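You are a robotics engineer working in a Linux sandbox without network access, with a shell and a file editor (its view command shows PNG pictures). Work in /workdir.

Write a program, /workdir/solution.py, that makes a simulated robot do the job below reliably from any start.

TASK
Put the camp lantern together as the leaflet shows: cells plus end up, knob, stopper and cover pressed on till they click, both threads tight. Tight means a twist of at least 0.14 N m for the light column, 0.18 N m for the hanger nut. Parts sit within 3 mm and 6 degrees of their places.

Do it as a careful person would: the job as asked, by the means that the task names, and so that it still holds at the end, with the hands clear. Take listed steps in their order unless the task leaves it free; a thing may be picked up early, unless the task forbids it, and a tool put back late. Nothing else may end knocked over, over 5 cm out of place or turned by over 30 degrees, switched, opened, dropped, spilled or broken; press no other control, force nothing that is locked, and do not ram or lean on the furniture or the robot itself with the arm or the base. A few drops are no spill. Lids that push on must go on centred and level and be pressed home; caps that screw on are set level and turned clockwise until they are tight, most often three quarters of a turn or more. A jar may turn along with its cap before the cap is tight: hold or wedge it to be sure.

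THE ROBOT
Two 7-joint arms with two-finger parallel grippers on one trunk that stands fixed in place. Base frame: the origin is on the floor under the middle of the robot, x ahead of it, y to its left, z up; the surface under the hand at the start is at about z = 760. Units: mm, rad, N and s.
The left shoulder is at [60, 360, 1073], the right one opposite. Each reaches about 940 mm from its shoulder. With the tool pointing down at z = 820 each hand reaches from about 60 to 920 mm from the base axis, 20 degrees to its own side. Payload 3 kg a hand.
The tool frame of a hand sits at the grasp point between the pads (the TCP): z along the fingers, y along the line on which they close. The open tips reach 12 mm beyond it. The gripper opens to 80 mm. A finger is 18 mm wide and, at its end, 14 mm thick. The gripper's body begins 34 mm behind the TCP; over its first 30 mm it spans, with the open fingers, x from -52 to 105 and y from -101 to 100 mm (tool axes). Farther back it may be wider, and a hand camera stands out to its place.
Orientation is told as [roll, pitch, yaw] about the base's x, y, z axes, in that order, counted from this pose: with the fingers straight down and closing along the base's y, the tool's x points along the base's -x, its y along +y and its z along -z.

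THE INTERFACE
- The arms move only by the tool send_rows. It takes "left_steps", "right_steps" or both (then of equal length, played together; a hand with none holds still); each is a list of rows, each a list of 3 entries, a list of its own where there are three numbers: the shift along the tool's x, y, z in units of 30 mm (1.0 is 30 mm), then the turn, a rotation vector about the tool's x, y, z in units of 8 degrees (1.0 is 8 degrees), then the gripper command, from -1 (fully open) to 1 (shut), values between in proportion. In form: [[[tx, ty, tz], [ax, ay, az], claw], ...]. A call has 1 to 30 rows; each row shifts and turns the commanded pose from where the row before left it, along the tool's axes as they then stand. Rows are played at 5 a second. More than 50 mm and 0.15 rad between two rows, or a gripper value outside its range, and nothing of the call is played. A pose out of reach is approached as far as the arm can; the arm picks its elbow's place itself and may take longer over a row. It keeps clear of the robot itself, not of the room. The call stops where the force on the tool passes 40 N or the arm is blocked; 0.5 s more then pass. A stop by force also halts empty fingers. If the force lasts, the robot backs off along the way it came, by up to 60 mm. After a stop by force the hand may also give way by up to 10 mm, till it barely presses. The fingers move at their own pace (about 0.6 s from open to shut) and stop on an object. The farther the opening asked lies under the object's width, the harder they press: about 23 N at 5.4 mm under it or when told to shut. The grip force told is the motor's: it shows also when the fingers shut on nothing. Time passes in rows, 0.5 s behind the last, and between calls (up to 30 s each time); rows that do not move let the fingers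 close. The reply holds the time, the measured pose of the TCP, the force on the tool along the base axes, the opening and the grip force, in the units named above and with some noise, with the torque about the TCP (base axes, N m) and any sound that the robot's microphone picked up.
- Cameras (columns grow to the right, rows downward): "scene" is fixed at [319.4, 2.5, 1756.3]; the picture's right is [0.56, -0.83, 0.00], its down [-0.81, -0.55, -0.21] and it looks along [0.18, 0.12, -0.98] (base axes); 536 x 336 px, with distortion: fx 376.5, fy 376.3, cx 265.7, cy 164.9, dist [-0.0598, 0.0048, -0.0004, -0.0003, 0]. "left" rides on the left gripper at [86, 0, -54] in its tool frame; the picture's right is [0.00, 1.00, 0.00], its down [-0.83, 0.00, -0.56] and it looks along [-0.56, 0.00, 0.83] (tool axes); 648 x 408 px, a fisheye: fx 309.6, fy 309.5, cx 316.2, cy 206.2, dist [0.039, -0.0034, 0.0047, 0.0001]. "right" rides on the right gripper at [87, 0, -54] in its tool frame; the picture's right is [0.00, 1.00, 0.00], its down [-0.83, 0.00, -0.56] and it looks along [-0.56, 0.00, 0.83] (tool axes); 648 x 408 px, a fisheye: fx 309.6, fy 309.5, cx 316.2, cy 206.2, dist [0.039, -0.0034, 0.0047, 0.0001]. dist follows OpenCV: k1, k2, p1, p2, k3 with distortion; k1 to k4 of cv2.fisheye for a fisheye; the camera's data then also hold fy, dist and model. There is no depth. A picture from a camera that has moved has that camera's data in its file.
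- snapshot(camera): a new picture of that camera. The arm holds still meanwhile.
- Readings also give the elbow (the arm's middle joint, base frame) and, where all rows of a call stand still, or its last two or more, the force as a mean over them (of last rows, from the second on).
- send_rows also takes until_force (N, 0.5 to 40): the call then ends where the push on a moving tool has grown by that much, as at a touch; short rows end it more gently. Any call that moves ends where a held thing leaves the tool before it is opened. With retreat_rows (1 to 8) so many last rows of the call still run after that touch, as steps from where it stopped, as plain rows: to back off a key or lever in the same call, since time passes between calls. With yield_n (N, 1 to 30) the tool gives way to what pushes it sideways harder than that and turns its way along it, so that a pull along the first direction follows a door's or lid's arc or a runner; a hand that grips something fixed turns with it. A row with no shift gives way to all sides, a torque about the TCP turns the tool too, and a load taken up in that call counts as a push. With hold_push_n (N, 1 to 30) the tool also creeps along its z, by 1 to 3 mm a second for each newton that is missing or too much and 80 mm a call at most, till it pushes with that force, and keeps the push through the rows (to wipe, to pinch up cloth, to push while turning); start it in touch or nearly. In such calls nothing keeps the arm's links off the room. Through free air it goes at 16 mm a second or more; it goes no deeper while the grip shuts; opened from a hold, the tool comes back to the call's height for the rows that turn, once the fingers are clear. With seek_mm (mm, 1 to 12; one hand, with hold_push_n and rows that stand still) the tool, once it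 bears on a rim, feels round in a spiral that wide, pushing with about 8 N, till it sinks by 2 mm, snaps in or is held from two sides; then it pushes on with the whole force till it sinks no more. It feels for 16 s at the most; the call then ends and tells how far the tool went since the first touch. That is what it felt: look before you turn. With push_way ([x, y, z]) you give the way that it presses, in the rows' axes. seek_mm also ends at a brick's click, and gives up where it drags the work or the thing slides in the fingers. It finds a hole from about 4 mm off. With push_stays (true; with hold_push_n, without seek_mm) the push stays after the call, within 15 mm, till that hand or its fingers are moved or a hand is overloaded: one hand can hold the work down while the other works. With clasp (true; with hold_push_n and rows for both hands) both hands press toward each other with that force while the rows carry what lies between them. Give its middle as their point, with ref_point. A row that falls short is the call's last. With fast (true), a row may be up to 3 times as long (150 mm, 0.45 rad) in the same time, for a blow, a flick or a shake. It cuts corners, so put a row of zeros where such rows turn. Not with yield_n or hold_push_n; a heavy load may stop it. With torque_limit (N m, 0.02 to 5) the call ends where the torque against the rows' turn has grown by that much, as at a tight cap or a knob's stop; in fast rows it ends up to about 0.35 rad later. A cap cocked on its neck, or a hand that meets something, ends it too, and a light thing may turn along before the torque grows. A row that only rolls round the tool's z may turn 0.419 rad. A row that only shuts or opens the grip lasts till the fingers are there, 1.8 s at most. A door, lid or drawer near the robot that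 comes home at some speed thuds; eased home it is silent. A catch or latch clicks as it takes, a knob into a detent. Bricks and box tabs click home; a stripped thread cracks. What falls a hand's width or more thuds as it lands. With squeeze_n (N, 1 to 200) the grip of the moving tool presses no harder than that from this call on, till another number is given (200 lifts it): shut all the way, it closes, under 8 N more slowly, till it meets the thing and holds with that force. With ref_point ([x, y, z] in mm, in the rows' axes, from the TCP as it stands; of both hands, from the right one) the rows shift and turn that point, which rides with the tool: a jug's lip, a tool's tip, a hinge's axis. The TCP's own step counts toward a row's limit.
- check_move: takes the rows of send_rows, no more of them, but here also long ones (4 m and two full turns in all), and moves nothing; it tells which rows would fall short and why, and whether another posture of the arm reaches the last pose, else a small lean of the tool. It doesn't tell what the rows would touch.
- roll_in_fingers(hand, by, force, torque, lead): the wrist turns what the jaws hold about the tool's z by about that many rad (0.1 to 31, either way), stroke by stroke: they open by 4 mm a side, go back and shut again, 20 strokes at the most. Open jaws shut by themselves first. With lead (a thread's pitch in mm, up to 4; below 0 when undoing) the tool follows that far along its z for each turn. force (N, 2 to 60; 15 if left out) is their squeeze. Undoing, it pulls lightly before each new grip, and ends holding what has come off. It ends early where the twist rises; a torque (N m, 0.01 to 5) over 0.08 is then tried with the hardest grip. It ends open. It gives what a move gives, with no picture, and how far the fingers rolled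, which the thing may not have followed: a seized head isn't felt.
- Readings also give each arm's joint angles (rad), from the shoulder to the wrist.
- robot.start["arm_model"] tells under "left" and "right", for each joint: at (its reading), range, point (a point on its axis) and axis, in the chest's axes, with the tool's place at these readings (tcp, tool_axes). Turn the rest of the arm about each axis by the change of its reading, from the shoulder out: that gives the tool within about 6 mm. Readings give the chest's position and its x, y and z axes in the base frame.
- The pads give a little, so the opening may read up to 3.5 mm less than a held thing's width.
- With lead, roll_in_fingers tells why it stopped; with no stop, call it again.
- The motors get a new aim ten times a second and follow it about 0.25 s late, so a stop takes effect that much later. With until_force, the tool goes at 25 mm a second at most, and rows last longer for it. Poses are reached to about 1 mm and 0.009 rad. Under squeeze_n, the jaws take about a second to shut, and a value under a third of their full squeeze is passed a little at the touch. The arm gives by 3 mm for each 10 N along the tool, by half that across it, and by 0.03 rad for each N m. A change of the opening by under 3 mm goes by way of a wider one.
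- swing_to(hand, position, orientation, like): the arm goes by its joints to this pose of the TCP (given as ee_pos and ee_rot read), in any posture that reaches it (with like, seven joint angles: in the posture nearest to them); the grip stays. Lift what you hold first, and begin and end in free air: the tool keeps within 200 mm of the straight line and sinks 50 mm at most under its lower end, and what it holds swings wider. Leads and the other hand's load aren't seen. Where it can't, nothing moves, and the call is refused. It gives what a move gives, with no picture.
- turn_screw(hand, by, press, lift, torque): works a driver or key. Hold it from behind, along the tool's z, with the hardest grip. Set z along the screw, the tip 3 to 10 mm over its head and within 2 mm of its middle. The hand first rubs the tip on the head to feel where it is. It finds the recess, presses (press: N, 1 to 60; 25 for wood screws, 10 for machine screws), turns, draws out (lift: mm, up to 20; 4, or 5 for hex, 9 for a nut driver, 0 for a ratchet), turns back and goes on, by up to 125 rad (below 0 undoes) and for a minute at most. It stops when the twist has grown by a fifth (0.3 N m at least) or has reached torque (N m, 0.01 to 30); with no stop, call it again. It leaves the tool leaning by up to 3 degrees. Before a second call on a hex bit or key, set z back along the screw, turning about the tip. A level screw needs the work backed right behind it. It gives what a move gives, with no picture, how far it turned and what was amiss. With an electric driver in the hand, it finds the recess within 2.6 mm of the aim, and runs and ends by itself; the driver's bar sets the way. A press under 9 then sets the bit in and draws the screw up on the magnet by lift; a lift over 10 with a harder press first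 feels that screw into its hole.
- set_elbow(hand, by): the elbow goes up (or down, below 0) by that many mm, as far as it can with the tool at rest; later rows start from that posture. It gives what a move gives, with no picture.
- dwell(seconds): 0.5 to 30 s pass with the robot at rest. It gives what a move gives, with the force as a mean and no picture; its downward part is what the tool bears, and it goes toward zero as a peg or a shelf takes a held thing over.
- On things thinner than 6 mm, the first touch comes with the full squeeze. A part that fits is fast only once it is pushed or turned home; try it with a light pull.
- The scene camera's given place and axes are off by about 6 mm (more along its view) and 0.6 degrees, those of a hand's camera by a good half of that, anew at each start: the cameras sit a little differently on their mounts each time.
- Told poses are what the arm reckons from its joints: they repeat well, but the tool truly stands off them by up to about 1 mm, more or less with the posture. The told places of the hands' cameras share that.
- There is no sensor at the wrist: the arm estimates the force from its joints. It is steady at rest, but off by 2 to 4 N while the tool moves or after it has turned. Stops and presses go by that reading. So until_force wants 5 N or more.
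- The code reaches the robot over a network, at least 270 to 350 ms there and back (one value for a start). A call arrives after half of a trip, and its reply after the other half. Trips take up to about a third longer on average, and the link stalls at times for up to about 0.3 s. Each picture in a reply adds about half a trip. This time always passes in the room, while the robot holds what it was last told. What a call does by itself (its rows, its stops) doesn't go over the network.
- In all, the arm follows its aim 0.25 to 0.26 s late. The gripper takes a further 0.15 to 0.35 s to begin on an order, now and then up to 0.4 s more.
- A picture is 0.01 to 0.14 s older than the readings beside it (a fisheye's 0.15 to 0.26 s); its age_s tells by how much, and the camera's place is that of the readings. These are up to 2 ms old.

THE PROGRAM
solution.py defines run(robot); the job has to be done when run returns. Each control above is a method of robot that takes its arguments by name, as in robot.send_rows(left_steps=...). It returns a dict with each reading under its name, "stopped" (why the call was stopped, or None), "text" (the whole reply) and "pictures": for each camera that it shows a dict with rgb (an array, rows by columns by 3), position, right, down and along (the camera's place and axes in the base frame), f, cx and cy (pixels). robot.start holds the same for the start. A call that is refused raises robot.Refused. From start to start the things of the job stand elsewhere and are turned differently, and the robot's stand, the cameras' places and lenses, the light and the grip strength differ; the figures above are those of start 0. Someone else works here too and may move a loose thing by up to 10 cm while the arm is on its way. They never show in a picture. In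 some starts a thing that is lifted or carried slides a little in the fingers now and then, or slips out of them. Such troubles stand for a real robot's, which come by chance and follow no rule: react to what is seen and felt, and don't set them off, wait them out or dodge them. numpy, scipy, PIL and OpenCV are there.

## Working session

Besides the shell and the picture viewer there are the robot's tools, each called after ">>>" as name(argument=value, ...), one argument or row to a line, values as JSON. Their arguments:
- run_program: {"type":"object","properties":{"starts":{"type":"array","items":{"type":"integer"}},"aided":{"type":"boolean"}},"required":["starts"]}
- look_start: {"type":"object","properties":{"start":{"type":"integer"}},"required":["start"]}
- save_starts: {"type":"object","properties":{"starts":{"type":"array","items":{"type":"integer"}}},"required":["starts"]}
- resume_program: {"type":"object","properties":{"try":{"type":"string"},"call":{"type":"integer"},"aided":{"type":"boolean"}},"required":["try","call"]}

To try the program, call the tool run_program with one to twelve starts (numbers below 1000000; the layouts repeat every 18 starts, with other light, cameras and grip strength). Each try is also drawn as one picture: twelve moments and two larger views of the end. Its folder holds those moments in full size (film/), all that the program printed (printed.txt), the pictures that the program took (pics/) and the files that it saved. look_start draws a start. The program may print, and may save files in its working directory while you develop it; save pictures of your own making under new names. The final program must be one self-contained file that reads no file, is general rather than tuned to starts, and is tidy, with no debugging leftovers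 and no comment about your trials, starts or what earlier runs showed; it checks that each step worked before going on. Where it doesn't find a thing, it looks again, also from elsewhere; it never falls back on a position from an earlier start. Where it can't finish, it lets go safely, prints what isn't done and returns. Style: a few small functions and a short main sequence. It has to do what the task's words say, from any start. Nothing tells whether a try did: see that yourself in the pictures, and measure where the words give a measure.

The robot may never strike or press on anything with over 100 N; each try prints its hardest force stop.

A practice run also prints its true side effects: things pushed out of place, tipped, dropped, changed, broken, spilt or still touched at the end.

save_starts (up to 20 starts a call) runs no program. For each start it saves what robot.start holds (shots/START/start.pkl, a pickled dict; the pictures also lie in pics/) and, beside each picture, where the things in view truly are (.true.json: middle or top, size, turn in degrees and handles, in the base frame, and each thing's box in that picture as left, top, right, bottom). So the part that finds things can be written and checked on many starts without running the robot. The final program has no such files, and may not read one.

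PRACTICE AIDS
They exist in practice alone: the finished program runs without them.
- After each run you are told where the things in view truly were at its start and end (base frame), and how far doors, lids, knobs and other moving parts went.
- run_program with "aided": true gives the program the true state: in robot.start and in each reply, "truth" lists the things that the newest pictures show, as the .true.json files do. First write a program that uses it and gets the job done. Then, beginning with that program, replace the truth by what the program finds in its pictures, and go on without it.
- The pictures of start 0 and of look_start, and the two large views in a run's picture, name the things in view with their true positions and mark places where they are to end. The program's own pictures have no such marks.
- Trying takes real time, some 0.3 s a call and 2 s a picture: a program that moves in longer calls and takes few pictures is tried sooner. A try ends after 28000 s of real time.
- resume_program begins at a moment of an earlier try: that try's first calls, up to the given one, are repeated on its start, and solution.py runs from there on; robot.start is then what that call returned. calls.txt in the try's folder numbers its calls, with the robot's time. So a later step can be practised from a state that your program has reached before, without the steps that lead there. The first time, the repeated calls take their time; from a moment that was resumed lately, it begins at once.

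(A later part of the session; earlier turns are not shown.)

```bash
cd /workdir; ls; wc -l src/*; free -m
```

```text
__pycache__
b56.pkl
build.sh
d0000_hold_rod.pkl
d0000_track.pkl
det.py
det.sh
dev.py
e1.py
e2.py
e3.py
edit.py
ex.py
exp.py
found
lantern.py
lib0.py
m0left.pkl
m1.py
m2.py
m3.py
m4.py
m5.py
m56.pkl
mont.py
mounts.pkl
o1.txt
o2.txt
pics
queue.txt
runs
shots
solution.py
solution_cap.py
src
src_bak1
src_bak2
src_bak3
start0
survey.txt
t1.py
t10.py
t11.py
t12.py
t13.py
t14.py
t15.py
t16.py
t17.py
t18.py
t19.py
t2.py
t3.py
t4.py
t5.py
t6.py
t7.py
t8.py
t9.py
v
vis0.py
wrap.py
   85 src/a_head.py
  194 src/b_shapes.py
  160 src/c_view.py
  135 src/d_arm.py
  239 src/e_scan.py
  216 src/f_plan.py
  216 src/g_bench.py
  245 src/h_work.py
   74 src/i_main.py
 1564 total
               total        used        free      shared  buff/cache   available
Mem:            3984         370        3569          13         288        3614
Swap:              0           0           0
```

```bash
cd /workdir; cat src/a_head* src/b_shapes* src/c_view*
```

```text
"""Put the camp lantern together as its leaflet shows.

The hand cameras find each part and fit a solid model to its edges. Grasps are chosen so
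that the hand clears everything around, every part is measured again in the fingers above
its place, and every step is checked by feel and by sight before the next one begins.
Lengths are in mm, angles in degrees, poses are 4 x 4 matrices in the robot's base frame.
"""
import re
from collections import namedtuple
from contextlib import suppress
from functools import lru_cache
from itertools import product

import cv2
import numpy as np
from numpy.linalg import inv, norm
from scipy import ndimage
from scipy.spatial.transform import Rotation


class Trouble(Exception):
    """A step did not work out."""


# ---------------------------------------------------------------- poses

UP = np.array([0.0, 0.0, 1.0])


def shift(x=0.0, y=0.0, z=0.0):
    pose = np.eye(4)
    pose[:3, 3] = x, y, z
    return pose


def turn(x=0.0, y=0.0, z=0.0):
    """The pose that is turned by this rotation vector."""
    pose = np.eye(4)
    pose[:3, :3] = Rotation.from_rotvec([x, y, z], degrees=True).as_matrix()
    return pose


def nudge(step):
    """The pose for a step of three shifts and three turns."""
    return shift(*step[:3]) @ turn(*step[3:])


def step_of(pose):
    return np.r_[pose[:3, 3], Rotation.from_matrix(pose[:3, :3]).as_rotvec(degrees=True)]


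def steps_along(poses):
    return [step_of(inv(here) @ there) for here, there in zip(poses, poses[1:])]


def apply(pose, points):
    """Points carried by a pose, or by each of a stack of poses."""
    moved = np.asarray(points, float) @ np.swapaxes(pose[..., :3, :3], -1, -2)
    return moved + (pose[:3, 3] if pose.ndim == 2 else pose[:, None, :3, 3])


def place_of(pose):
    return pose[..., :3, 3].copy()


def unit(vectors):
    return vectors / (norm(vectors, axis=-1, keepdims=True) + 1e-9)


def bearing(vector):
    return np.degrees(np.arctan2(vector[..., 1], vector[..., 0]))


def wrap(angle, period=360.0):
    return (angle + period / 2) % period - period / 2


def lean_of(pose):
    """The angle between the z axis of a pose and the vertical."""
    return np.degrees(np.arccos(np.clip(pose[..., 2, 2], -1, 1)))


FINGERS_DOWN = turn(y=180)


# ---------------------------------------------------------------- shapes

# An upright prism: middle x, y, half sides a, b, corner radius r, from z0 to z1, edges rounded by e.
Solid = namedtuple("Solid", "x y a b r z0 z1 e")
# Solids; rims: further outlines in their top faces, such as holes; bulk: room taken by what has no fixed outline.
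Shape = namedtuple("Shape", "solids rims bulk", defaults=[(), ()])
CORNERS = ((1, 1), (-1, 1), (-1, -1), (1, -1))


def disc(r, z0, z1=None, x=0.0, y=0.0, e=0.0):
    return Solid(x, y, r, r, r, z0, z0 if z1 is None else z1, e)


def box(a, b, z0, z1=None, x=0.0, y=0.0, r=0.2, e=0.0):
    return Solid(x, y, a, b, r, z0, z0 if z1 is None else z1, e)


WELLS = [(21.0 * i, 21.0 * j) for i, j in CORNERS]
ROD_HOLES = [(33.0 * i, 33.0 * j) for i, j in CORNERS]
PIN, SLOT = (-22.0, -63.0), (22.0, -63.0)

SHAPES = {
    "base": Shape((box(46, 46, 0, 30, r=4), box(42.2, 42.2, 30, 38, r=2.3, e=1), box(42, 16, 0, 22, y=-62),
                   disc(2.6, 22, 31, *PIN)),
                  (*(disc(9.75, 38, 38, *at) for at in WELLS), box(6.4, 3.85, 22, 22, *SLOT))),
    "knob": Shape((disc(10, 0, 14.5, e=0.2),), (disc(8.5, 16),)),
    "stopper": Shape((box(5.8, 3.1, 0, 7.3), box(9.9, 7, 7.3, 21, r=2, e=1.6))),
    "cell": Shape((disc(9.1, 0, 65, e=1),), (disc(7.2, 65),)),
    "cover": Shape((box(46, 46, 0, 58, r=4.5, e=0.7), disc(24.5, 58, 71.8, e=1)),
                   (disc(9, 71.8), *(disc(5.4, 58, 58, *at) for at in ROD_HOLES))),
    "column": Shape((disc(8, 0, 7.5), disc(13.3, 7.5, 22, e=1.5), disc(10, 22, 66), disc(3.8, 66, 93.5))),
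    "globe": Shape((disc(28.5, 0, 74),), (disc(25.2, 74),)),
    "rod": Shape((disc(5, 1.15, 83.85), disc(3.85, 0, 85))),
    "roof": Shape((box(46, 46, 0, 12.7, r=4.3, e=0.3), disc(16.7, 12.7, 25, e=0.3)), (disc(4.4, 25),)),
    "nut": Shape((disc(14, 0, 15, e=0.9),), (), (disc(11, 15, 34),)),
}

BEIGE, TEAL, PURPLE, RED, ORANGE = (165, 145, 115), (48, 98, 90), (105, 55, 125), (200, 78, 62), (230, 129, 56)
WHITE, CREAM, GREY, STEEL, DARK = (230, 220, 205), (172, 154, 112), (168, 158, 145), (120, 104, 75), (63, 58, 50)
# Heights at which a part can be held (the best first), its width there, the angle after which it looks the same,
# and some points in it with the colours that show there.
Kind = namedtuple("Kind", "grips width period spots")
KINDS = {
    "cover": Kind((72,), 49, 90, {(0, 0, 10): TEAL}),
    "base": Kind((), 92, 360, {(0, -70, 14): TEAL}),
    "roof": Kind((29,), 33.4, 90, {(0, 0, 5): TEAL}),
    "globe": Kind((72, 55, 37), 57, 15, {}),
    "cell": Kind((58, 45, 30, 15), 18.2, 15, {(0, 0, z): PURPLE for z in (40, 25, 8, 52)} | {(0, 0, 65): WHITE}),
    "stopper": Kind((21, 14), 19.8, 180, {(0, 0, 14): RED}),
    "knob": Kind((20, 10), 20, 15, {(0, 0, 8): ORANGE}),
    "column": Kind((63, 50, 35), 20, 15, {(0, 0, 45): CREAM, (0, 0, 85): GREY}),
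    "nut": Kind((18.5, 9), 28, 15, {(0, 0, 6): DARK, (0, 0, 31): GREY}),
    "rod": Kind((79, 62, 42), 10, 15, {(0, 0, 50): STEEL, (0, 0, 85): WHITE}),
}

# Where a part sits in the lantern, how far above that it meets its guide, and what holds it.
Step = namedtuple("Step", "name seat guide hold")
LEAFLET = (
    Step("knob", shift(*PIN, 22), 9, "click"),
    Step("stopper", shift(*SLOT, 14.7), 7.3, "click"),
    *(Step("cell", shift(*well, 6), 32, "weight") for well in WELLS),
    Step("cover", shift(z=30), 8, "click"),
    Step("column", shift(z=94.3), 7.5, "thread"),
    Step("globe", shift(z=88), 14, "weight"),
    *(Step("rod", shift(*hole, 76), 12, "weight") for hole in ROD_HOLES),
    Step("roof", shift(z=154), 34, "weight"),
    Step("nut", shift(z=179), 9, "thread"),
)


def lantern_shape(steps):
    """The base with the parts of these steps in their seats."""
    fields = [list(field) for field in SHAPES["base"]]
    for step in steps:
        x, y, z = place_of(step.seat)
        for field, solids in zip(fields, SHAPES[step.name]):
            field += [s._replace(x=s.x + x, y=s.y + y, z0=s.z0 + z, z1=s.z1 + z) for s in solids]
    return Shape(*map(tuple, fields))


def height_of(shape):
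    return max(solid.z1 for solid in shape.solids)


def gripper(opening):
    """The fingers and the body of a hand, in its tool frame."""
    half = opening / 2
    fingers = [solid for side in (-1, 1) for solid in (
        box(9.2, 7.5, -7, 12, y=side * (half + 7.5)),
        box(10, 6.5, -15, -7, y=side * (half + 14)),
        box(11, 8.5, -34, -15, y=side * (half + 18)))]
    return (*fingers, box(21, 103, -112, -34))


CAMERA = np.array([86.0, 0.0, -54.0])
CAMERAS_AND_WRIST = (box(12, 16, -86, -45, x=-43), box(21, 13, -88, -49, x=92), box(30, 6, -104, -72, x=50),
                     disc(48, -260, -104))


@lru_cache(maxsize=None)
def outline(solid, gap):
    """Points about a gap apart round the cross-section of a solid, and their outward normals."""
    core = np.array(CORNERS + CORNERS[:1]) * [solid.a - solid.r, solid.b - solid.r]
    points, angles = [], []
    for k in range(4):
        count = round(solid.r * np.pi / 2 / min(gap, 0.3 * solid.r + 0.6))
        angles += [90 * (k + (i + 0.5) / count) for i in range(count)]
        points += [core[k]] * count
        count = int(np.ceil(norm(core[k + 1] - core[k]) / gap))
        angles += [90 * (k + 1)] * count
        points += [core[k] + (core[k + 1] - core[k]) * (i + 0.5) / count for i in range(count)]
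    normals = np.c_[np.cos(np.radians(angles)), np.sin(np.radians(angles)), np.zeros(len(angles))]
    return np.c_[np.array(points) + [solid.x, solid.y], normals[:, 2]] + solid.r * normals, normals


def hull(solid):
    """Points round the bottom and the top of a solid."""
    return np.vstack([outline(solid, 9.0)[0] + z * UP for z in (solid.z0, solid.z1)])


def hull_of(shape):
    return np.vstack([hull(solid) for solid in shape.solids + shape.bulk])


@lru_cache(maxsize=None)
def hand_points(opening):
    """Points on a hand, in its tool frame, with a little room to spare round all but the fingers."""
    *fingers, body = gripper(opening)
    bulky = [s._replace(a=s.a + 2, b=s.b + 2, z1=s.z1 + 3) for s in (body, *CAMERAS_AND_WRIST)]
    points = []
    for s in fingers + bulky:
        points += [outline(s, 10.0)[0] + z * UP for z in np.arange(s.z1, max(s.z0, s.z1 - 80), -25)]
        points += [outline(s._replace(a=s.a - inset, b=s.b - inset, r=max(s.r - inset, 0.2)), 10.0)[0] + s.z1 * UP
                   for inset in range(9, int(min(s.a, s.b)), 9)]
    return np.vstack(points)


FACETS = np.r_[[[np.cos(a), np.sin(a), 0] for a in np.arange(12) * np.pi / 12], [UP]]


def screened(solids, eye, points, grow=0.0):
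    """Which points lie behind one of the solids, as seen from the eye."""
    along = (points - eye) @ FACETS.T
    along[np.abs(along) < 1e-9] = 1e-9
    hidden = np.zeros(len(points), bool)
    for s in solids:
        half = np.abs(FACETS[:, :2]) @ [s.a - s.r, s.b - s.r] + s.r + grow
        half[-1] = (s.z1 - s.z0) / 2 + grow
        middle = FACETS @ ([s.x, s.y, (s.z0 + s.z1) / 2] - eye)
        near, far = (middle - half) / along, (middle + half) / along
        enter, leave = np.minimum(near, far).max(1), np.maximum(near, far).min(1)
        hidden |= (enter < leave) & (enter < 1) & (leave > 0)
    return hidden


def edges(shape, eye, gap=2.0):
    """Points on those edges of a shape that face the eye, and the way each edge runs."""
    points, ways = [], []
    for solid in shape.solids + shape.rims:
        ring, normals = outline(solid, gap)
        for z, side in {solid.z0: -1, solid.z1: 1}.items():
            sight = eye - ring - z * UP
            out, over = (sight * normals).sum(1), side * sight[:, 2]
            slant = np.where(out * over < 0, np.arctan2(abs(out), abs(over)), np.pi / 4)[:, None]
            inset = (1 - np.cos(slant)) * normals + (1 - np.sin(slant)) * side * UP
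            facing = (out > 0) | (over > 0)
            points.append((ring + z * UP - solid.e * inset)[facing])
            ways.append(np.cross(UP, normals)[facing])
        heights = np.arange(solid.z0 + gap / 2, solid.z1, gap)
        core = np.array(CORNERS) * [solid.a - solid.r, solid.b - solid.r] + [solid.x, solid.y]
        to_core = (core - eye[:2]) @ [1, 1j]
        for side in (-1, 1) if len(heights) and abs(to_core).min() > solid.r * 1.2 else ():
            graze = to_core * np.exp(1j * side * np.arcsin(solid.r / abs(to_core)))
            k = np.argmax(side * np.angle(graze * to_core.mean().conjugate()))
            touch = side * 1j * solid.r * graze[k] / abs(graze[k])
            points.append(np.r_[core[k] + [touch.real, touch.imag], 0] + heights[:, None] * UP)
            ways.append(np.tile(UP, (len(heights), 1)))
    points, ways = np.vstack(points), np.vstack(ways)
    seen = ~screened(shape.solids, eye, points, -0.4 - max(solid.e for solid in shape.solids) / 2)
    return points[seen], ways[seen]


def depth_in(solids, points):
    """How deep points lie in the solids; outside of them, minus their distance."""
    depth = np.full(points.shape[:-1], -np.inf)
    for s in solids:
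        dx, dy = np.abs(points[..., 0] - s.x) - s.a + s.r, np.abs(points[..., 1] - s.y) - s.b + s.r
        side = np.hypot(np.maximum(dx, 0), np.maximum(dy, 0)) + np.minimum(np.maximum(dx, dy), 0) - s.r
        top = np.maximum(s.z0 - points[..., 2], points[..., 2] - s.z1)
        outside = np.hypot(np.maximum(side, 0), np.maximum(top, 0)) + np.minimum(np.maximum(side, top), 0)
        depth = np.maximum(depth, -outside)
    return depth


# ---------------------------------------------------------------- pictures and model fitting

class View:
    """A hand camera's picture. `mount` corrects the told pose of the camera; `screens` are
    pairs of solids and their pose, the things in the hand's own way."""

    def __init__(self, picture, mount, screens):
        self.rgb = picture["rgb"].astype(np.float32)
        axes = np.transpose([picture["right"], picture["down"], picture["along"]])
        self.told = shift(*picture["position"]) @ turn(*Rotation.from_matrix(axes).as_rotvec(degrees=True))
        self.focal, self.centre = np.array([picture["f"], picture["fy"]]), np.array([picture["cx"], picture["cy"]])
        self.lens = np.r_[picture["dist"][3::-1], 1.0]
        self.mount, self.screens = mount, screens

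    @property
    def pose(self):
        return self.told @ self.mount

    def pixels(self, local):
        """Where points given in the camera's own frame show."""
        radius = np.hypot(local[..., 0], local[..., 1]) + 1e-9
        angle = np.arctan2(radius, local[..., 2])
        return local[..., :2] * (angle * np.polyval(self.lens, angle ** 2) / radius)[..., None] * self.focal + self.centre

    def project(self, points):
        return self.pixels(apply(inv(self.pose), points))

    def inside(self, pixels, border=4):
        within = (pixels > border) & (pixels < np.array(self.rgb.shape[1::-1]) - border)
        return within.all(-1) & (norm((pixels - self.centre) / self.focal, axis=-1) < 1.05)

    def shows(self, points, screens=()):
        seen = self.inside(self.project(points))
        for solids, pose in (*self.screens, *screens):
            back = inv(pose)
            seen[seen] = ~screened(solids, apply(back, place_of(self.pose)), apply(back, points[seen]), 1.0)
        return seen


def sample(image, pixels):
    """An image's values at a 2-D array of pixel positions."""
    return cv2.remap(image, pixels.astype(np.float32), None, cv2.INTER_LINEAR, borderMode=cv2.BORDER_REPLICATE)


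# Edge points of a model, their pixels, the normals there and the edge strength along these.
Marks = namedtuple("Marks", "view points pixels normals offsets strength")
Fit = namedtuple("Fit", "pose support")


def mark_edges(view, shape, pose, reach, screens=()):
    """Read the picture across each visible edge of a shape, up to `reach` pixels to either side."""
    points, ways = edges(shape, apply(inv(pose), place_of(view.pose)))
    pixels = view.project(apply(pose, points))
    runs = view.project(apply(pose, points + 0.1 * ways)) - pixels
    seen = view.shows(apply(pose, points), screens) & (norm(runs, axis=1) > 0.02)
    points, pixels, runs = points[seen], pixels[seen], unit(runs[seen])
    normals = runs[:, ::-1] * [1, -1]
    offsets = np.arange(-np.ceil(reach) - 1, np.ceil(reach) + 1.1, 0.5)
    if not seen.any():
        return Marks(view, points, pixels, normals, offsets[1:-1], np.zeros((0, len(offsets) - 2)))
    lines = pixels[:, None] + normals[:, None] * offsets[:, None]
    colours = sum(sample(view.rgb, lines + side * runs[:, None]) for side in (-1, 0, 1)) / 3
    slopes = ndimage.gaussian_filter1d(colours[:, 2:] - colours[:, :-2], 1.0, axis=1)
    return Marks(view, points, pixels, normals, offsets[1:-1], norm(slopes, axis=2))


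def nearest_edges(marks, reach):
    """Offset and weight of the likeliest edge along each normal."""
    g = marks.strength
    peaks = (g[:, 1:-1] >= g[:, 2:]) & (g[:, 1:-1] > g[:, :-2])
    appeal = peaks * np.sqrt(g[:, 1:-1]) * np.exp(-0.5 * (marks.offsets[1:-1] / (0.7 * reach)) ** 2)
    rows, best = np.arange(len(g)), appeal.argmax(1) + 1
    before, top, after = g[rows, best - 1], g[rows, best], g[rows, best + 1]
    offset = marks.offsets[best] + np.clip(0.25 * (before - after) / np.minimum(before - 2 * top + after, -1e-6), -1, 1)
    return offset, peaks.any(1) * top ** 2 / (top ** 2 + 7.0 ** 2)


def drift(marks, pose, axes):
    """How far each mark moves along its normal for a small step of the shape in these axes."""
    steps = [axes @ nudge(0.05 * step) @ inv(axes) @ pose for step in np.eye(7, 6)]
    moved = marks.view.project(np.array([apply(step, marks.points) for step in steps]))
    return ((moved[:6] - moved[6]) * marks.normals).sum(-1).T / 0.05


def salience(marks):
    """How much the edge at each offset stands out from those near it."""
    gain = marks.strength / (marks.strength + 12)
    return ndimage.maximum_filter1d(gain, 3, axis=1) - ndimage.uniform_filter1d(gain, 25, axis=1)


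def evidence(shape, pose, views, screens=()):
    """How plainly the views show the shape at this pose: about 0 if it is not there, 0.2 or more if it is."""
    gains = [salience(mark_edges(view, shape, pose, 6, screens)) for view in views]
    gains = np.concatenate([gain[:, gain.shape[1] // 2] for gain in gains])
    return gains.sum() / (len(gains) + 20)


def search(shape, pose, views, axes, steps, screens=()):
    """Of the given small steps, take the one that lays the shape's edges best on those seen."""
    score = -1e-6 * norm(steps, axis=1)
    for view in views:
        moves = drift(mark_edges(view, shape, pose, 0, screens), pose, axes) @ steps.T
        if len(moves):
            marks = mark_edges(view, shape, pose, np.abs(moves).max() + 6, screens)
            score += np.take_along_axis(salience(marks), np.rint(2 * (moves - marks.offsets[0])).astype(int), 1).sum(0)
    return axes @ nudge(steps[score.argmax()]) @ inv(axes) @ pose


def grid(*spans, pitch=1.0):
    """All steps within these spans of the six degrees of freedom."""
    return np.array(list(product(*(np.arange(-(s // pitch), s // pitch + 1) * pitch for s in spans))))


def support_of(weight, misfit):
    """The share of a model's edge points that lie on edges of the picture. A few points alone count for little."""
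    return np.sum(weight * (np.abs(misfit) < 1.2)) / max(len(weight), 60)


def refine(shape, pose, views, axes, spread, screens=()):
    """Fit the pose to the edges nearby. `spread` tells, in `axes`, how far off it may be."""
    expected, stiffness = pose, np.diag(1 / np.square(spread, dtype=float))
    for reach in (4, 3, 2, 2):
        marks = [mark_edges(view, shape, pose, reach, screens) for view in views]
        slope = np.vstack([drift(m, pose, axes) for m in marks])
        offset, weight = np.hstack([nearest_edges(m, reach) for m in marks])
        away, step = step_of(inv(axes) @ pose @ inv(expected) @ axes), np.zeros(6)
        for _ in range(5):
            trust = 0.5 * weight / (1 + ((offset - slope @ step) / (0.3 * reach)) ** 2)
            step = np.linalg.solve(slope.T * trust @ slope + stiffness, slope.T * trust @ offset - stiffness @ away)
        pose = axes @ nudge(step) @ inv(axes) @ pose
    return Fit(pose, support_of(weight, offset - slope @ step))


def refit(shape, pose, views, axes, spread, screens, *grids):
    """Refine a pose, unless a step from one of the grids, the likeliest first, leads to a clearly better fit."""
    best = refine(shape, pose, views, axes, spread, screens)
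    for steps in grids:
        far = refine(shape, search(shape, pose, views, axes, steps, screens), views, axes, spread, screens)
        best = far if far.support > best.support + 0.07 else best
    return best


def fit_mount(shape, pose, views):
    """Adjust the mount that these views of one thing share, along with the thing's pose."""
    mount, stiffness = views[0].mount, np.diag(1 / np.square([4, 4, 8, 0.5, 0.5, 0.5] + [1e3] * 6))
    alone = [search(shape, pose, [view], pose, grid(9, 9, 15, 0, 0, 3, pitch=1.5)) for view in views]
    alone = [refine(shape, own, [view], own, [5, 5, 5, 3, 3, 3]).pose for view, own in zip(views, alone)]
    for reach in (2, 4, 3, 2, 2):
        marks = [mark_edges(view, shape, own, reach) for view, own in zip(views, alone)]
        slope = np.vstack([np.c_[-drift(m, pose, m.view.pose), drift(m, pose, pose)] for m in marks])
        offset, weight = np.hstack([nearest_edges(m, reach) for m in marks])
        offset += np.hstack([((m.pixels - m.view.project(apply(pose, m.points))) * m.normals).sum(1) for m in marks])
        away, step = np.r_[step_of(mount), np.zeros(6)], np.zeros(12)
        for slack in (30, 10, 3, 1, 0.5, 0.3, 0.3):
            trust = 0.2 * weight / (1 + ((offset - slope @ step) / (slack * reach)) ** 2)
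            step = np.linalg.solve(slope.T * trust @ slope + stiffness, slope.T * trust @ offset - stiffness @ away)
        mount[:] = mount @ nudge(step[:6])
        pose = pose @ nudge(step[6:])
        alone = [pose] * len(views)
    return Fit(pose, support_of(weight, offset - slope @ step))
```

```bash
cd /workdir; cat src/d_arm* src/e_scan*
```

```text
# ---------------------------------------------------------------- the arms

FULL_GRIP = 200


class Arm:
    """An arm with its hand and its camera. `part` is what it holds, `held` the pose of that in the tool frame."""

    def __init__(self, robot, side, sounds):
        self.robot, self.side, self.sounds, self.sign = robot, side, sounds, {"left": 1, "right": -1}[side]
        self.shoulder = np.array([60.0, 360.0 * self.sign, 1073.0])
        self.rest = shift(330, 560 * self.sign, 1100) @ FINGERS_DOWN
        self.mount, self.calibrated, self.failed = np.eye(4), False, []
        self.claw, self.part, self.held = -1.0, None, None
        self.note(robot.start)
        self.posture = self.joints

    def note(self, reply):
        def reading(name):
            return reply[f"{self.side}_{name}"]
        angles = Rotation.from_euler("xyz", reading("ee_rot")).as_rotvec(degrees=True)
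        self.pose = shift(*reading("ee_pos")) @ turn(*angles) @ FINGERS_DOWN
        self.width, self.push, self.twist = reading("width"), reading("ft_force")[2], reading("ft_torque")[2]
        self.joints = list(reading("joint angles"))
        self.wrist = self.sign * (np.degrees(self.joints[6]) + 45)
        self.halted = bool(reply["stopped"]) or "out of reach" in reply["text"]
        self.sounds += re.findall("snap|pop", str(reply.get("heard")))

    def holds(self, part):
        return self.width > 0.55 * KINDS[part.name].width - 2

    def easy_heading(self, place):
        """The heading of the tool at which the wrist is in the middle of its range."""
        return bearing(place - self.shoulder) - 45 * self.sign

    def roll(self, pose):
        """How far the wrist is turned from the middle of its range."""
        return wrap(heading_of(pose) - self.easy_heading(place_of(pose)))

    def split(self, pose):
        """A pose as six numbers that can be blended: place, lean, and heading within the wrist's range."""
        lean = unit(np.cross(-UP, pose[:3, 2])) * lean_of(pose @ FINGERS_DOWN)
        return np.r_[place_of(pose), lean[:2], self.easy_heading(place_of(pose)) + self.roll(pose)]

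    def strain(self, pose):
        """How near a pose is to the limits of arm and wrist: 0 is easy, 1 is out of reach."""
        x, y, z = (inv(pose) @ np.r_[self.shoulder, 1]).T[:3]
        stretch = np.hypot(np.hypot(x, y) - 88, z + 207)
        across = -self.sign * pose[..., 1, 3] / 380
        return np.max([(stretch - 600) / 112, (abs(self.roll(pose)) - 90) / 60, across], 0).clip(0)

    def effort(self, *poses):
        """The cost of reaching all these poses: more near one that has failed, infinite out of reach."""
        strain = np.max([self.strain(pose) for pose in poses], 0)
        misses = sum(norm((poses[0] - failed)[..., :3, :] * [60, 60, 60, 1], axis=(-2, -1)) < 30 for failed in self.failed)
        return np.where(strain < 0.93, 4 * strain ** 3 + 5 * misses, np.inf)

    def path(self, start, goal, stride):
        """The poses on the way to a goal, a row apart."""
        first, way = self.split(start), self.split(goal) - self.split(start)
        count = int(max(norm(way[:3]) / stride, (norm(way[3:5]) + abs(way[5])) / 8.4)) + 1
        blends = first + np.outer(np.arange(1, count + 1) / count, way)
        return [shift(*blend[:3]) @ turn(*blend[3:5]) @ turn(z=blend[5]) @ FINGERS_DOWN for blend in blends]

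    def play(self, steps, **options):
        """Play steps in the tool frame as rows, in as many calls as it takes. False if they were stopped."""
        rows = [[(step[:3] / 30).tolist(), (step[3:] / 8).tolist(), self.claw] for step in steps]
        for first in range(0, len(rows), 30):
            try:
                self.note(self.robot.send_rows(**{self.side + "_steps": rows[first:first + 30]}, **options))
            except self.robot.Refused as refusal:
                raise Trouble(f"a move was refused: {refusal}") from refusal
            if self.part and self.claw > 0.9 and not self.holds(self.part):
                lost, self.part = self.part, None
                lost.pose = self.pose @ self.held
                raise Trouble(f"the {lost.name} has left the fingers")
            if self.halted:
                return False
        return True

    def feel(self, goal, force, stride=5.0):
        """Move toward a goal till the push grows by a force. True if it got there untouched."""
        return self.play(steps_along([self.pose] + self.path(self.pose, goal, stride)), until_force=force)

    def move(self, *goals, stride=48.0, settle=0):
        """Move through free air, and stand for some rows."""
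        poses = [self.pose]
        for goal in goals:
            poses += self.path(poses[-1], goal, stride)
        if not self.play(steps_along(poses + poses[-1:] * settle)):
            self.failed.append(goals[-1])
            raise Trouble(f"the {self.side} hand was stopped on its way")

    def rise(self, height, stride=30.0):
        self.move(shift(z=height) @ self.pose, stride=stride)

    def unwind(self):
        """If the forearm has rolled over, rise and swing back by the joints into the posture that the arm began in."""
        if abs(self.joints[4]) > 1.6:
            with suppress(Trouble):
                self.rise(self.rest[2, 3] - self.pose[2, 3])
            with suppress(self.robot.Refused):
                self.note(self.robot.swing_to(hand=self.side, position=place_of(self.rest).tolist(), orientation=[0, 0, 0],
                                              like=self.posture))

    def spin(self, angle, pace=23.5):
        """Turn clockwise about the tool's own axis, by so many degrees a row."""
        count = int(abs(angle) / pace) + 1
        self.play([np.array([0, 0, 0, 0, 0, angle / count])] * count)

    def stand(self, count=1, **options):
        self.play([np.zeros(6)] * count, **options)

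    def open(self, width):
        self.claw = 1 - min(width, 80) / 40
        self.stand()

    def shut(self, force=FULL_GRIP):
        self.claw = 1.0
        self.stand(3, squeeze_n=force)

    def look(self):
        self.stand()
        picture = self.robot.snapshot(camera=self.side)["pictures"][self.side]
        return View(picture, self.mount, [(gripper(self.width), self.pose)])


def heading_of(tool):
    m = tool @ FINGERS_DOWN
    return np.degrees(np.arctan2(m[..., 1, 0] - m[..., 0, 1], m[..., 0, 0] + m[..., 1, 1]))


def sight(point, heading, pitch, distance):
    """The pose of the tool from which its camera looks at a point."""
    return shift(*point) @ turn(z=heading) @ turn(y=pitch) @ FINGERS_DOWN @ shift(*np.array([0.56, 0, -0.83]) * distance - CAMERA)
# ---------------------------------------------------------------- finding things

TABLE, MAT = 760.0, 766.0
ORIGIN, CELLS, CELL = np.array([216.0, -564.0]), (528, 752), 1.5


def floor_plan(z, coarse=1):
    """The middles of the cells of a grid over the bench, at a height."""
    x, y = (ORIGIN[k] + (np.arange(CELLS[k] // coarse) + 0.5) * CELL * coarse for k in (0, 1))
    return np.dstack([*np.meshgrid(x, y, indexing="ij"), np.full((len(x), len(y)), z)])


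def cell_of(points):
    return tuple(((points[..., k] - ORIGIN[k]) / CELL).astype(np.int32).clip(0, CELLS[k] - 1) for k in (0, 1))


def grown(image, margin):
    size = 2 * round(margin / CELL) + 1
    return cv2.dilate(image, cv2.getStructuringElement(cv2.MORPH_ELLIPSE, (size, size)))


def distance_from(mask):
    return CELL * cv2.distanceTransform((~mask).astype(np.uint8), cv2.DIST_L2, 5)


class Part:
    def __init__(self, name, shape, pose):
        self.name, self.shape, self.pose = name, shape, pose

    @property
    def middle(self):
        return apply(self.pose, height_of(self.shape) / 2 * UP)

    @property
    def upright(self):
        return lean_of(self.pose) < 30

    def turn_over(self):
        """Swap the ends."""
        self.pose = self.pose @ shift(z=height_of(self.shape)) @ turn(x=180)

    def bed(self, mat):
        """If the part has fallen and seems to lie about on the mat or the table, let it rest right there."""
        points = apply(self.pose, hull_of(self.shape))
        rise = (np.where(mat[cell_of(points)], MAT, TABLE) - points[:, 2]).max()
        if not self.upright and rise > -3:
            self.pose = shift(z=rise) @ self.pose


def screens_of(parts):
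    return [(part.shape.solids, part.pose) for part in parts]


def heights_of(parts):
    """The top of the parts over each cell."""
    heights = np.zeros(CELLS, np.float32)
    for corners in sorted((apply(p.pose, hull(s)) for p in parts for s in p.shape.solids + p.shape.bulk),
                          key=lambda corners: corners[:, 2].max()):
        cv2.fillConvexPoly(heights, cv2.convexHull(np.transpose(cell_of(corners)[::-1]).copy()), corners[:, 2].max())
    return heights


def resting(shape, tip):
    """The pose of a shape, tipped this way, that rests on z = 0 with its middle over the origin."""
    pose = tip @ shift(z=-height_of(shape) / 2)
    return shift(z=-apply(pose, hull_of(shape._replace(bulk=())))[:, 2].min()) @ pose


def attitudes(name, shape, upright):
    """The ways in which a part can stand, or else lie, on a level surface."""
    period = KINDS[name].period
    if upright:
        tips, spins = [np.eye(4)], np.arange(0, period, 15 if period == 15 else 5)
    else:
        tips, spins = [turn(y=90)] + [turn(x=90), turn(x=180)] * (period > 15), np.arange(0, 360, 10)
    tips = [resting(shape, tip) for tip in tips]
    return [turn(z=spin) @ tip for tip in tips for spin in spins if abs(tip[2, 2]) < 0.5 or spin < period]


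def locate(part, views, screens, span):
    """Move a part's pose to where the views show it, within about a span of where it was thought to be."""
    shape, pose, top = part.shape, part.pose, height_of(part.shape)
    leans = grid(0, 0, 0, 14, 14, 0, pitch=2)

    def axes(height):
        return shift(*apply(pose, height * UP))
    pose = search(shape, pose, views, axes(top / 2), grid(span, span, 6, 0, 0, 3, pitch=1.5), screens)
    if part.name != "base":
        pose = search(shape, pose, views, axes(top if lean_of(pose) < 45 else top / 2), leans, screens)
        pose = search(shape, pose, views, axes(top / 2), grid(3, 3, 3, 0, 0, 4), screens)
    return refine(shape, pose, views, axes(top / 2), [4, 4, 4, 4, 4, 4], screens).pose


def straightened(shape, pose):
    """A lean too small to come from standing on the mat's edge is taken for none: the part stands on mat or table.
    Of a round part that does lean, the y axis is taken to be level."""
    if np.tan(np.radians(min(lean_of(pose), 45))) > 0.75 * (MAT - TABLE) / max(2 * solid.a for solid in shape.solids):
        return pose @ turn(z=bearing(-pose[2, :2]) * all(solid.a == solid.r for solid in shape.solids))
    half = height_of(shape) / 2 * UP
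    x, y, z = apply(pose, half) - half
    return shift(x, y, next((level for level in (MAT, TABLE) if abs(level - z) < 3), z)) @ turn(z=bearing(pose[:2, 0]))


def likeness(tones, colour):
    """How like a colour these tones (logarithms of colours) are, from 0 to 1. Gloss may make them paler."""
    wanted = np.log(colour, dtype=np.float32)
    grey, hue = unit(np.ones(3, np.float32)), wanted - wanted.mean()
    light, tint, stray = np.array([grey, unit(hue), np.cross(grey, unit(hue))]) @ tones.T
    tint -= tint.clip(0.6 * norm(hue), 1.4 * norm(hue))
    return np.exp(-(tint ** 2 + stray ** 2) / 0.06 - (light - grey @ wanted) ** 2 / 1.5)


class Scan:
    """Views of the bench, laid over one another at a height: what is truly at that height comes out sharp."""

    def __init__(self, views, first_views=()):
        self.views, self.first_views, self.levels, self.beige = views, first_views, {}, {}
        for view in views:
            colours, weight = self.laid(view, MAT)
            red, green, blue = (tones := np.log(colours[weight > 0.7] + 8)).T
            beige = tones[(red - blue > 0.2) & (red > green) & (red - green < 0.3) & (green > 4.2)]
            self.beige[view] = np.median(beige, 0) if len(beige) > 2000 else np.log(BEIGE, dtype=np.float32)
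        labels, count = ndimage.label(ndimage.binary_opening(self.votes(())[0] > 0.5, iterations=3))
        patches = [np.argwhere(labels == k + 1) for k in range(count)]
        patches = [patch for patch in patches if len(patch) * CELL ** 2 > 250 ** 2]
        if not patches:
            raise Trouble("the mat is not in sight")
        beyond_floor = max(patches, key=lambda patch: patch[:, 0].mean())
        corners = cv2.boxPoints(cv2.minAreaRect(beyond_floor[:, ::-1].astype(np.int32)))
        self.mat = cv2.fillConvexPoly(np.zeros(CELLS, np.uint8), np.rint(corners).astype(np.int32), 1) > 0
        self.aside = distance_from(self.mat)

    def laid(self, view, z, screens=()):
        """The colour of each cell in a view, and how well the view shows it."""
        points = floor_plan(z, 4 if screens else 8)
        shown = view.shows(points.reshape(-1, 3), screens).reshape(points.shape[:2])
        weight = ndimage.binary_erosion(shown, border_value=1) * 300 / norm(points - place_of(view.pose), axis=2)
        pixels, weight = (cv2.resize(coarse.astype(np.float32), CELLS[::-1]) for coarse in (view.project(points), weight))
        return sample(view.rgb, pixels), weight

    def votes(self, screens):
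        """For each cell, the shares of the views in which it looks like the mat, and like neither mat nor table."""
        mat, other, total = 0, 0, 0.05
        for view in self.views:
            colours, weight = self.laid(view, MAT, screens)
            tones = np.log(cv2.blur(colours, (3, 3)) + 8) - self.beige[view]
            light = tones.mean(2)
            like = (norm(tones - light[..., None], axis=2) < 0.06) & (light > -0.5) & (light < 0.25)
            mat, other, total = mat + weight * like, other + weight * (~like & (light > -0.5)), total + weight
        return mat / total, other / total

    def ground(self, parts):
        """The height of all but the parts. What is not bare is taken to be the higher, the wider it is."""
        clutter = ndimage.binary_opening(self.votes(screens_of(parts))[1] > 0.7, iterations=2)
        clutter[:self.mat.any(1).argmax()] = False
        clutter = ndimage.binary_fill_holes(clutter) & (grown(heights_of(parts), 6) == 0)
        heights = MAT + np.maximum(14, 1.3 * distance_from(~clutter))
        return np.where(clutter, heights, np.where(self.mat, MAT, TABLE)).astype(np.float32)

    def level(self, z):
        """The tone of each cell, and its edge as a complex number of twice the edge's angle."""
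        z = TABLE + 3 * round((z - TABLE) / 3)
        if z not in self.levels:
            tones, edge, total = 0, 0, 1e-3
            for view in self.views:
                colours, weight = self.laid(view, z)
                dx, dy = (cv2.Sobel(np.sqrt(colours + 4), -1, *way) for way in ((0, 1), (1, 0)))
                xx, xy, yy = (cv2.transform(square, np.ones((1, 3))) for square in (dx * dx, dx * dy, dy * dy))
                edge = edge + np.dstack([xx - yy, 2 * xy]) * (weight / (xx + yy + 12))[..., None]
                tones, total = tones + (np.log(colours + 8) - self.beige[view]) * weight[..., None], total + weight
            edge = cv2.GaussianBlur(edge / (total[..., None] + 0.5), None, 0.6)
            tones = tones / total[..., None] + np.log(BEIGE, dtype=np.float32)
            self.levels[z] = tones.reshape(-1, 3), edge.view(np.complex64).ravel()
        return self.levels[z]

    def read(self, layer, point, cells):
        """The tone (layer 0) or the edge (1) at a point, when its origin is moved over each of the cells."""
        return self.level(point[2])[layer].take(cells + int(np.rint(point[:2] / CELL) @ [CELLS[1], 1]), 0, mode="clip")

    def colour_fit(self, name, pose, cells, most=None):
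        spots = list(KINDS[name].spots.items())[:most]
        fits = [likeness(self.read(0, apply(pose, spot), cells), colour) for spot, colour in spots]
        return np.mean(fits, 0) if fits else np.full(len(cells), 0.9)

    def outline_fit(self, shape, pose, cells):
        points, ways = edges(shape, pose[2, :3] * 3e3, 5.0)
        marks = [mark for mark in zip(apply(pose, points), ways @ pose[:2, :3].T @ [1, 1j]) if mark[0][2] < MAT + 105]
        marks = marks[::len(marks) // 80 + 1]
        return sum((self.read(1, point, cells) * -np.complex64(way * way).conj()).real for point, way in marks) / len(marks)

    def guesses(self, name, shape, upright, known):
        """The likeliest poses of a part, away from the known parts."""
        rests = [shift(z=z) @ pose for pose in attitudes(name, shape, upright) for z in (TABLE, MAT)]
        free = np.flatnonzero((grown(heights_of(known), 4) == 0) & (self.aside < 200))
        score, which = np.zeros(CELLS), np.zeros(CELLS, int)
        for k, rest in enumerate(rests):
            cells = free[self.colour_fit(name, rest, free, 1) > 0.02]
            fit = self.outline_fit(shape, rest, cells) + 0.4 * self.colour_fit(name, rest, cells).clip(0, 0.7) - self.aside.flat[cells] / 1000
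            better = fit > score.flat[cells]
            score.flat[cells[better]], which.flat[cells[better]] = fit[better], k
        peaks = np.argwhere((score > 0.1) & (score == ndimage.maximum_filter(score, 9)))
        peaks = peaks[np.argsort(-score[tuple(peaks.T)])][:16]
        return [shift(*ORIGIN + (peak + 0.5) * CELL) @ rests[which[tuple(peak)]] for peak in peaks]

    def rating(self, part, screens):
        """How well edges, colours and place speak for a part: beyond doubt from about 0.35 on."""
        cell = cell_of(part.middle)
        colours = self.colour_fit(part.name, shift(*-part.middle[:2]) @ part.pose, np.array([cell[0] * CELLS[1] + cell[1]]))[0]
        odd = self.aside[cell] / 3000 + (lean_of(part.pose) > 45) * (0.02 if KINDS[part.name].spots else 0.08)
        if part.name == "rod" and not part.upright:
            # It mirrors the room, so its colour tells nothing. Edges that run on beyond its ends are another thing's.
            colours = 0.9
            odd += max(0, *(evidence(part.shape, part.pose @ shift(z=z), self.views, screens) for z in (-90, 90)))
        return evidence(part.shape, part.pose, self.views, screens) + 0.15 * colours - odd

    def find(self, name, shape, count, known, may_lie, last_seen):
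        """Rated candidates for the parts of a kind, best first. Where one was last seen it is likelier to be;
        what looked the same at the first survey and was taken for no part then is less likely to be one."""
        screens = screens_of(known)

        def rate(pose, seen_there=False):
            part = Part(name, shape, locate(Part(name, shape, pose), self.views, screens, 3 + KINDS[name].width / 25))
            rating = self.rating(part, screens)
            if self.first_views and rating < 0.35 and not seen_there:
                rating -= np.clip(evidence(shape, part.pose, self.first_views), 0, 0.12)
            return rating + 0.06 * seen_there, part

        rated = [rate(pose, True) for pose in last_seen]
        for upright in (True, False)[:1 + may_lie]:
            poses = self.guesses(name, shape, upright, known)
            others = sorted(poses[count:], key=lambda pose: -self.rating(Part(name, shape, pose), screens))
            rated += [rate(pose) for pose in poses[:count] + others[:3]]
            found = []
            for rating, part in sorted(rated, key=lambda entry: -entry[0]):
                if rating > 0.2 and all(depth_in(shape.solids, apply(inv(p.pose), part.middle)) < -4 for _, p in found):
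                    found.append((rating, part))
            if len(found) >= count and found[count - 1][0] > 0.33 and name not in ("stopper", "knob"):
                break
        return found
```

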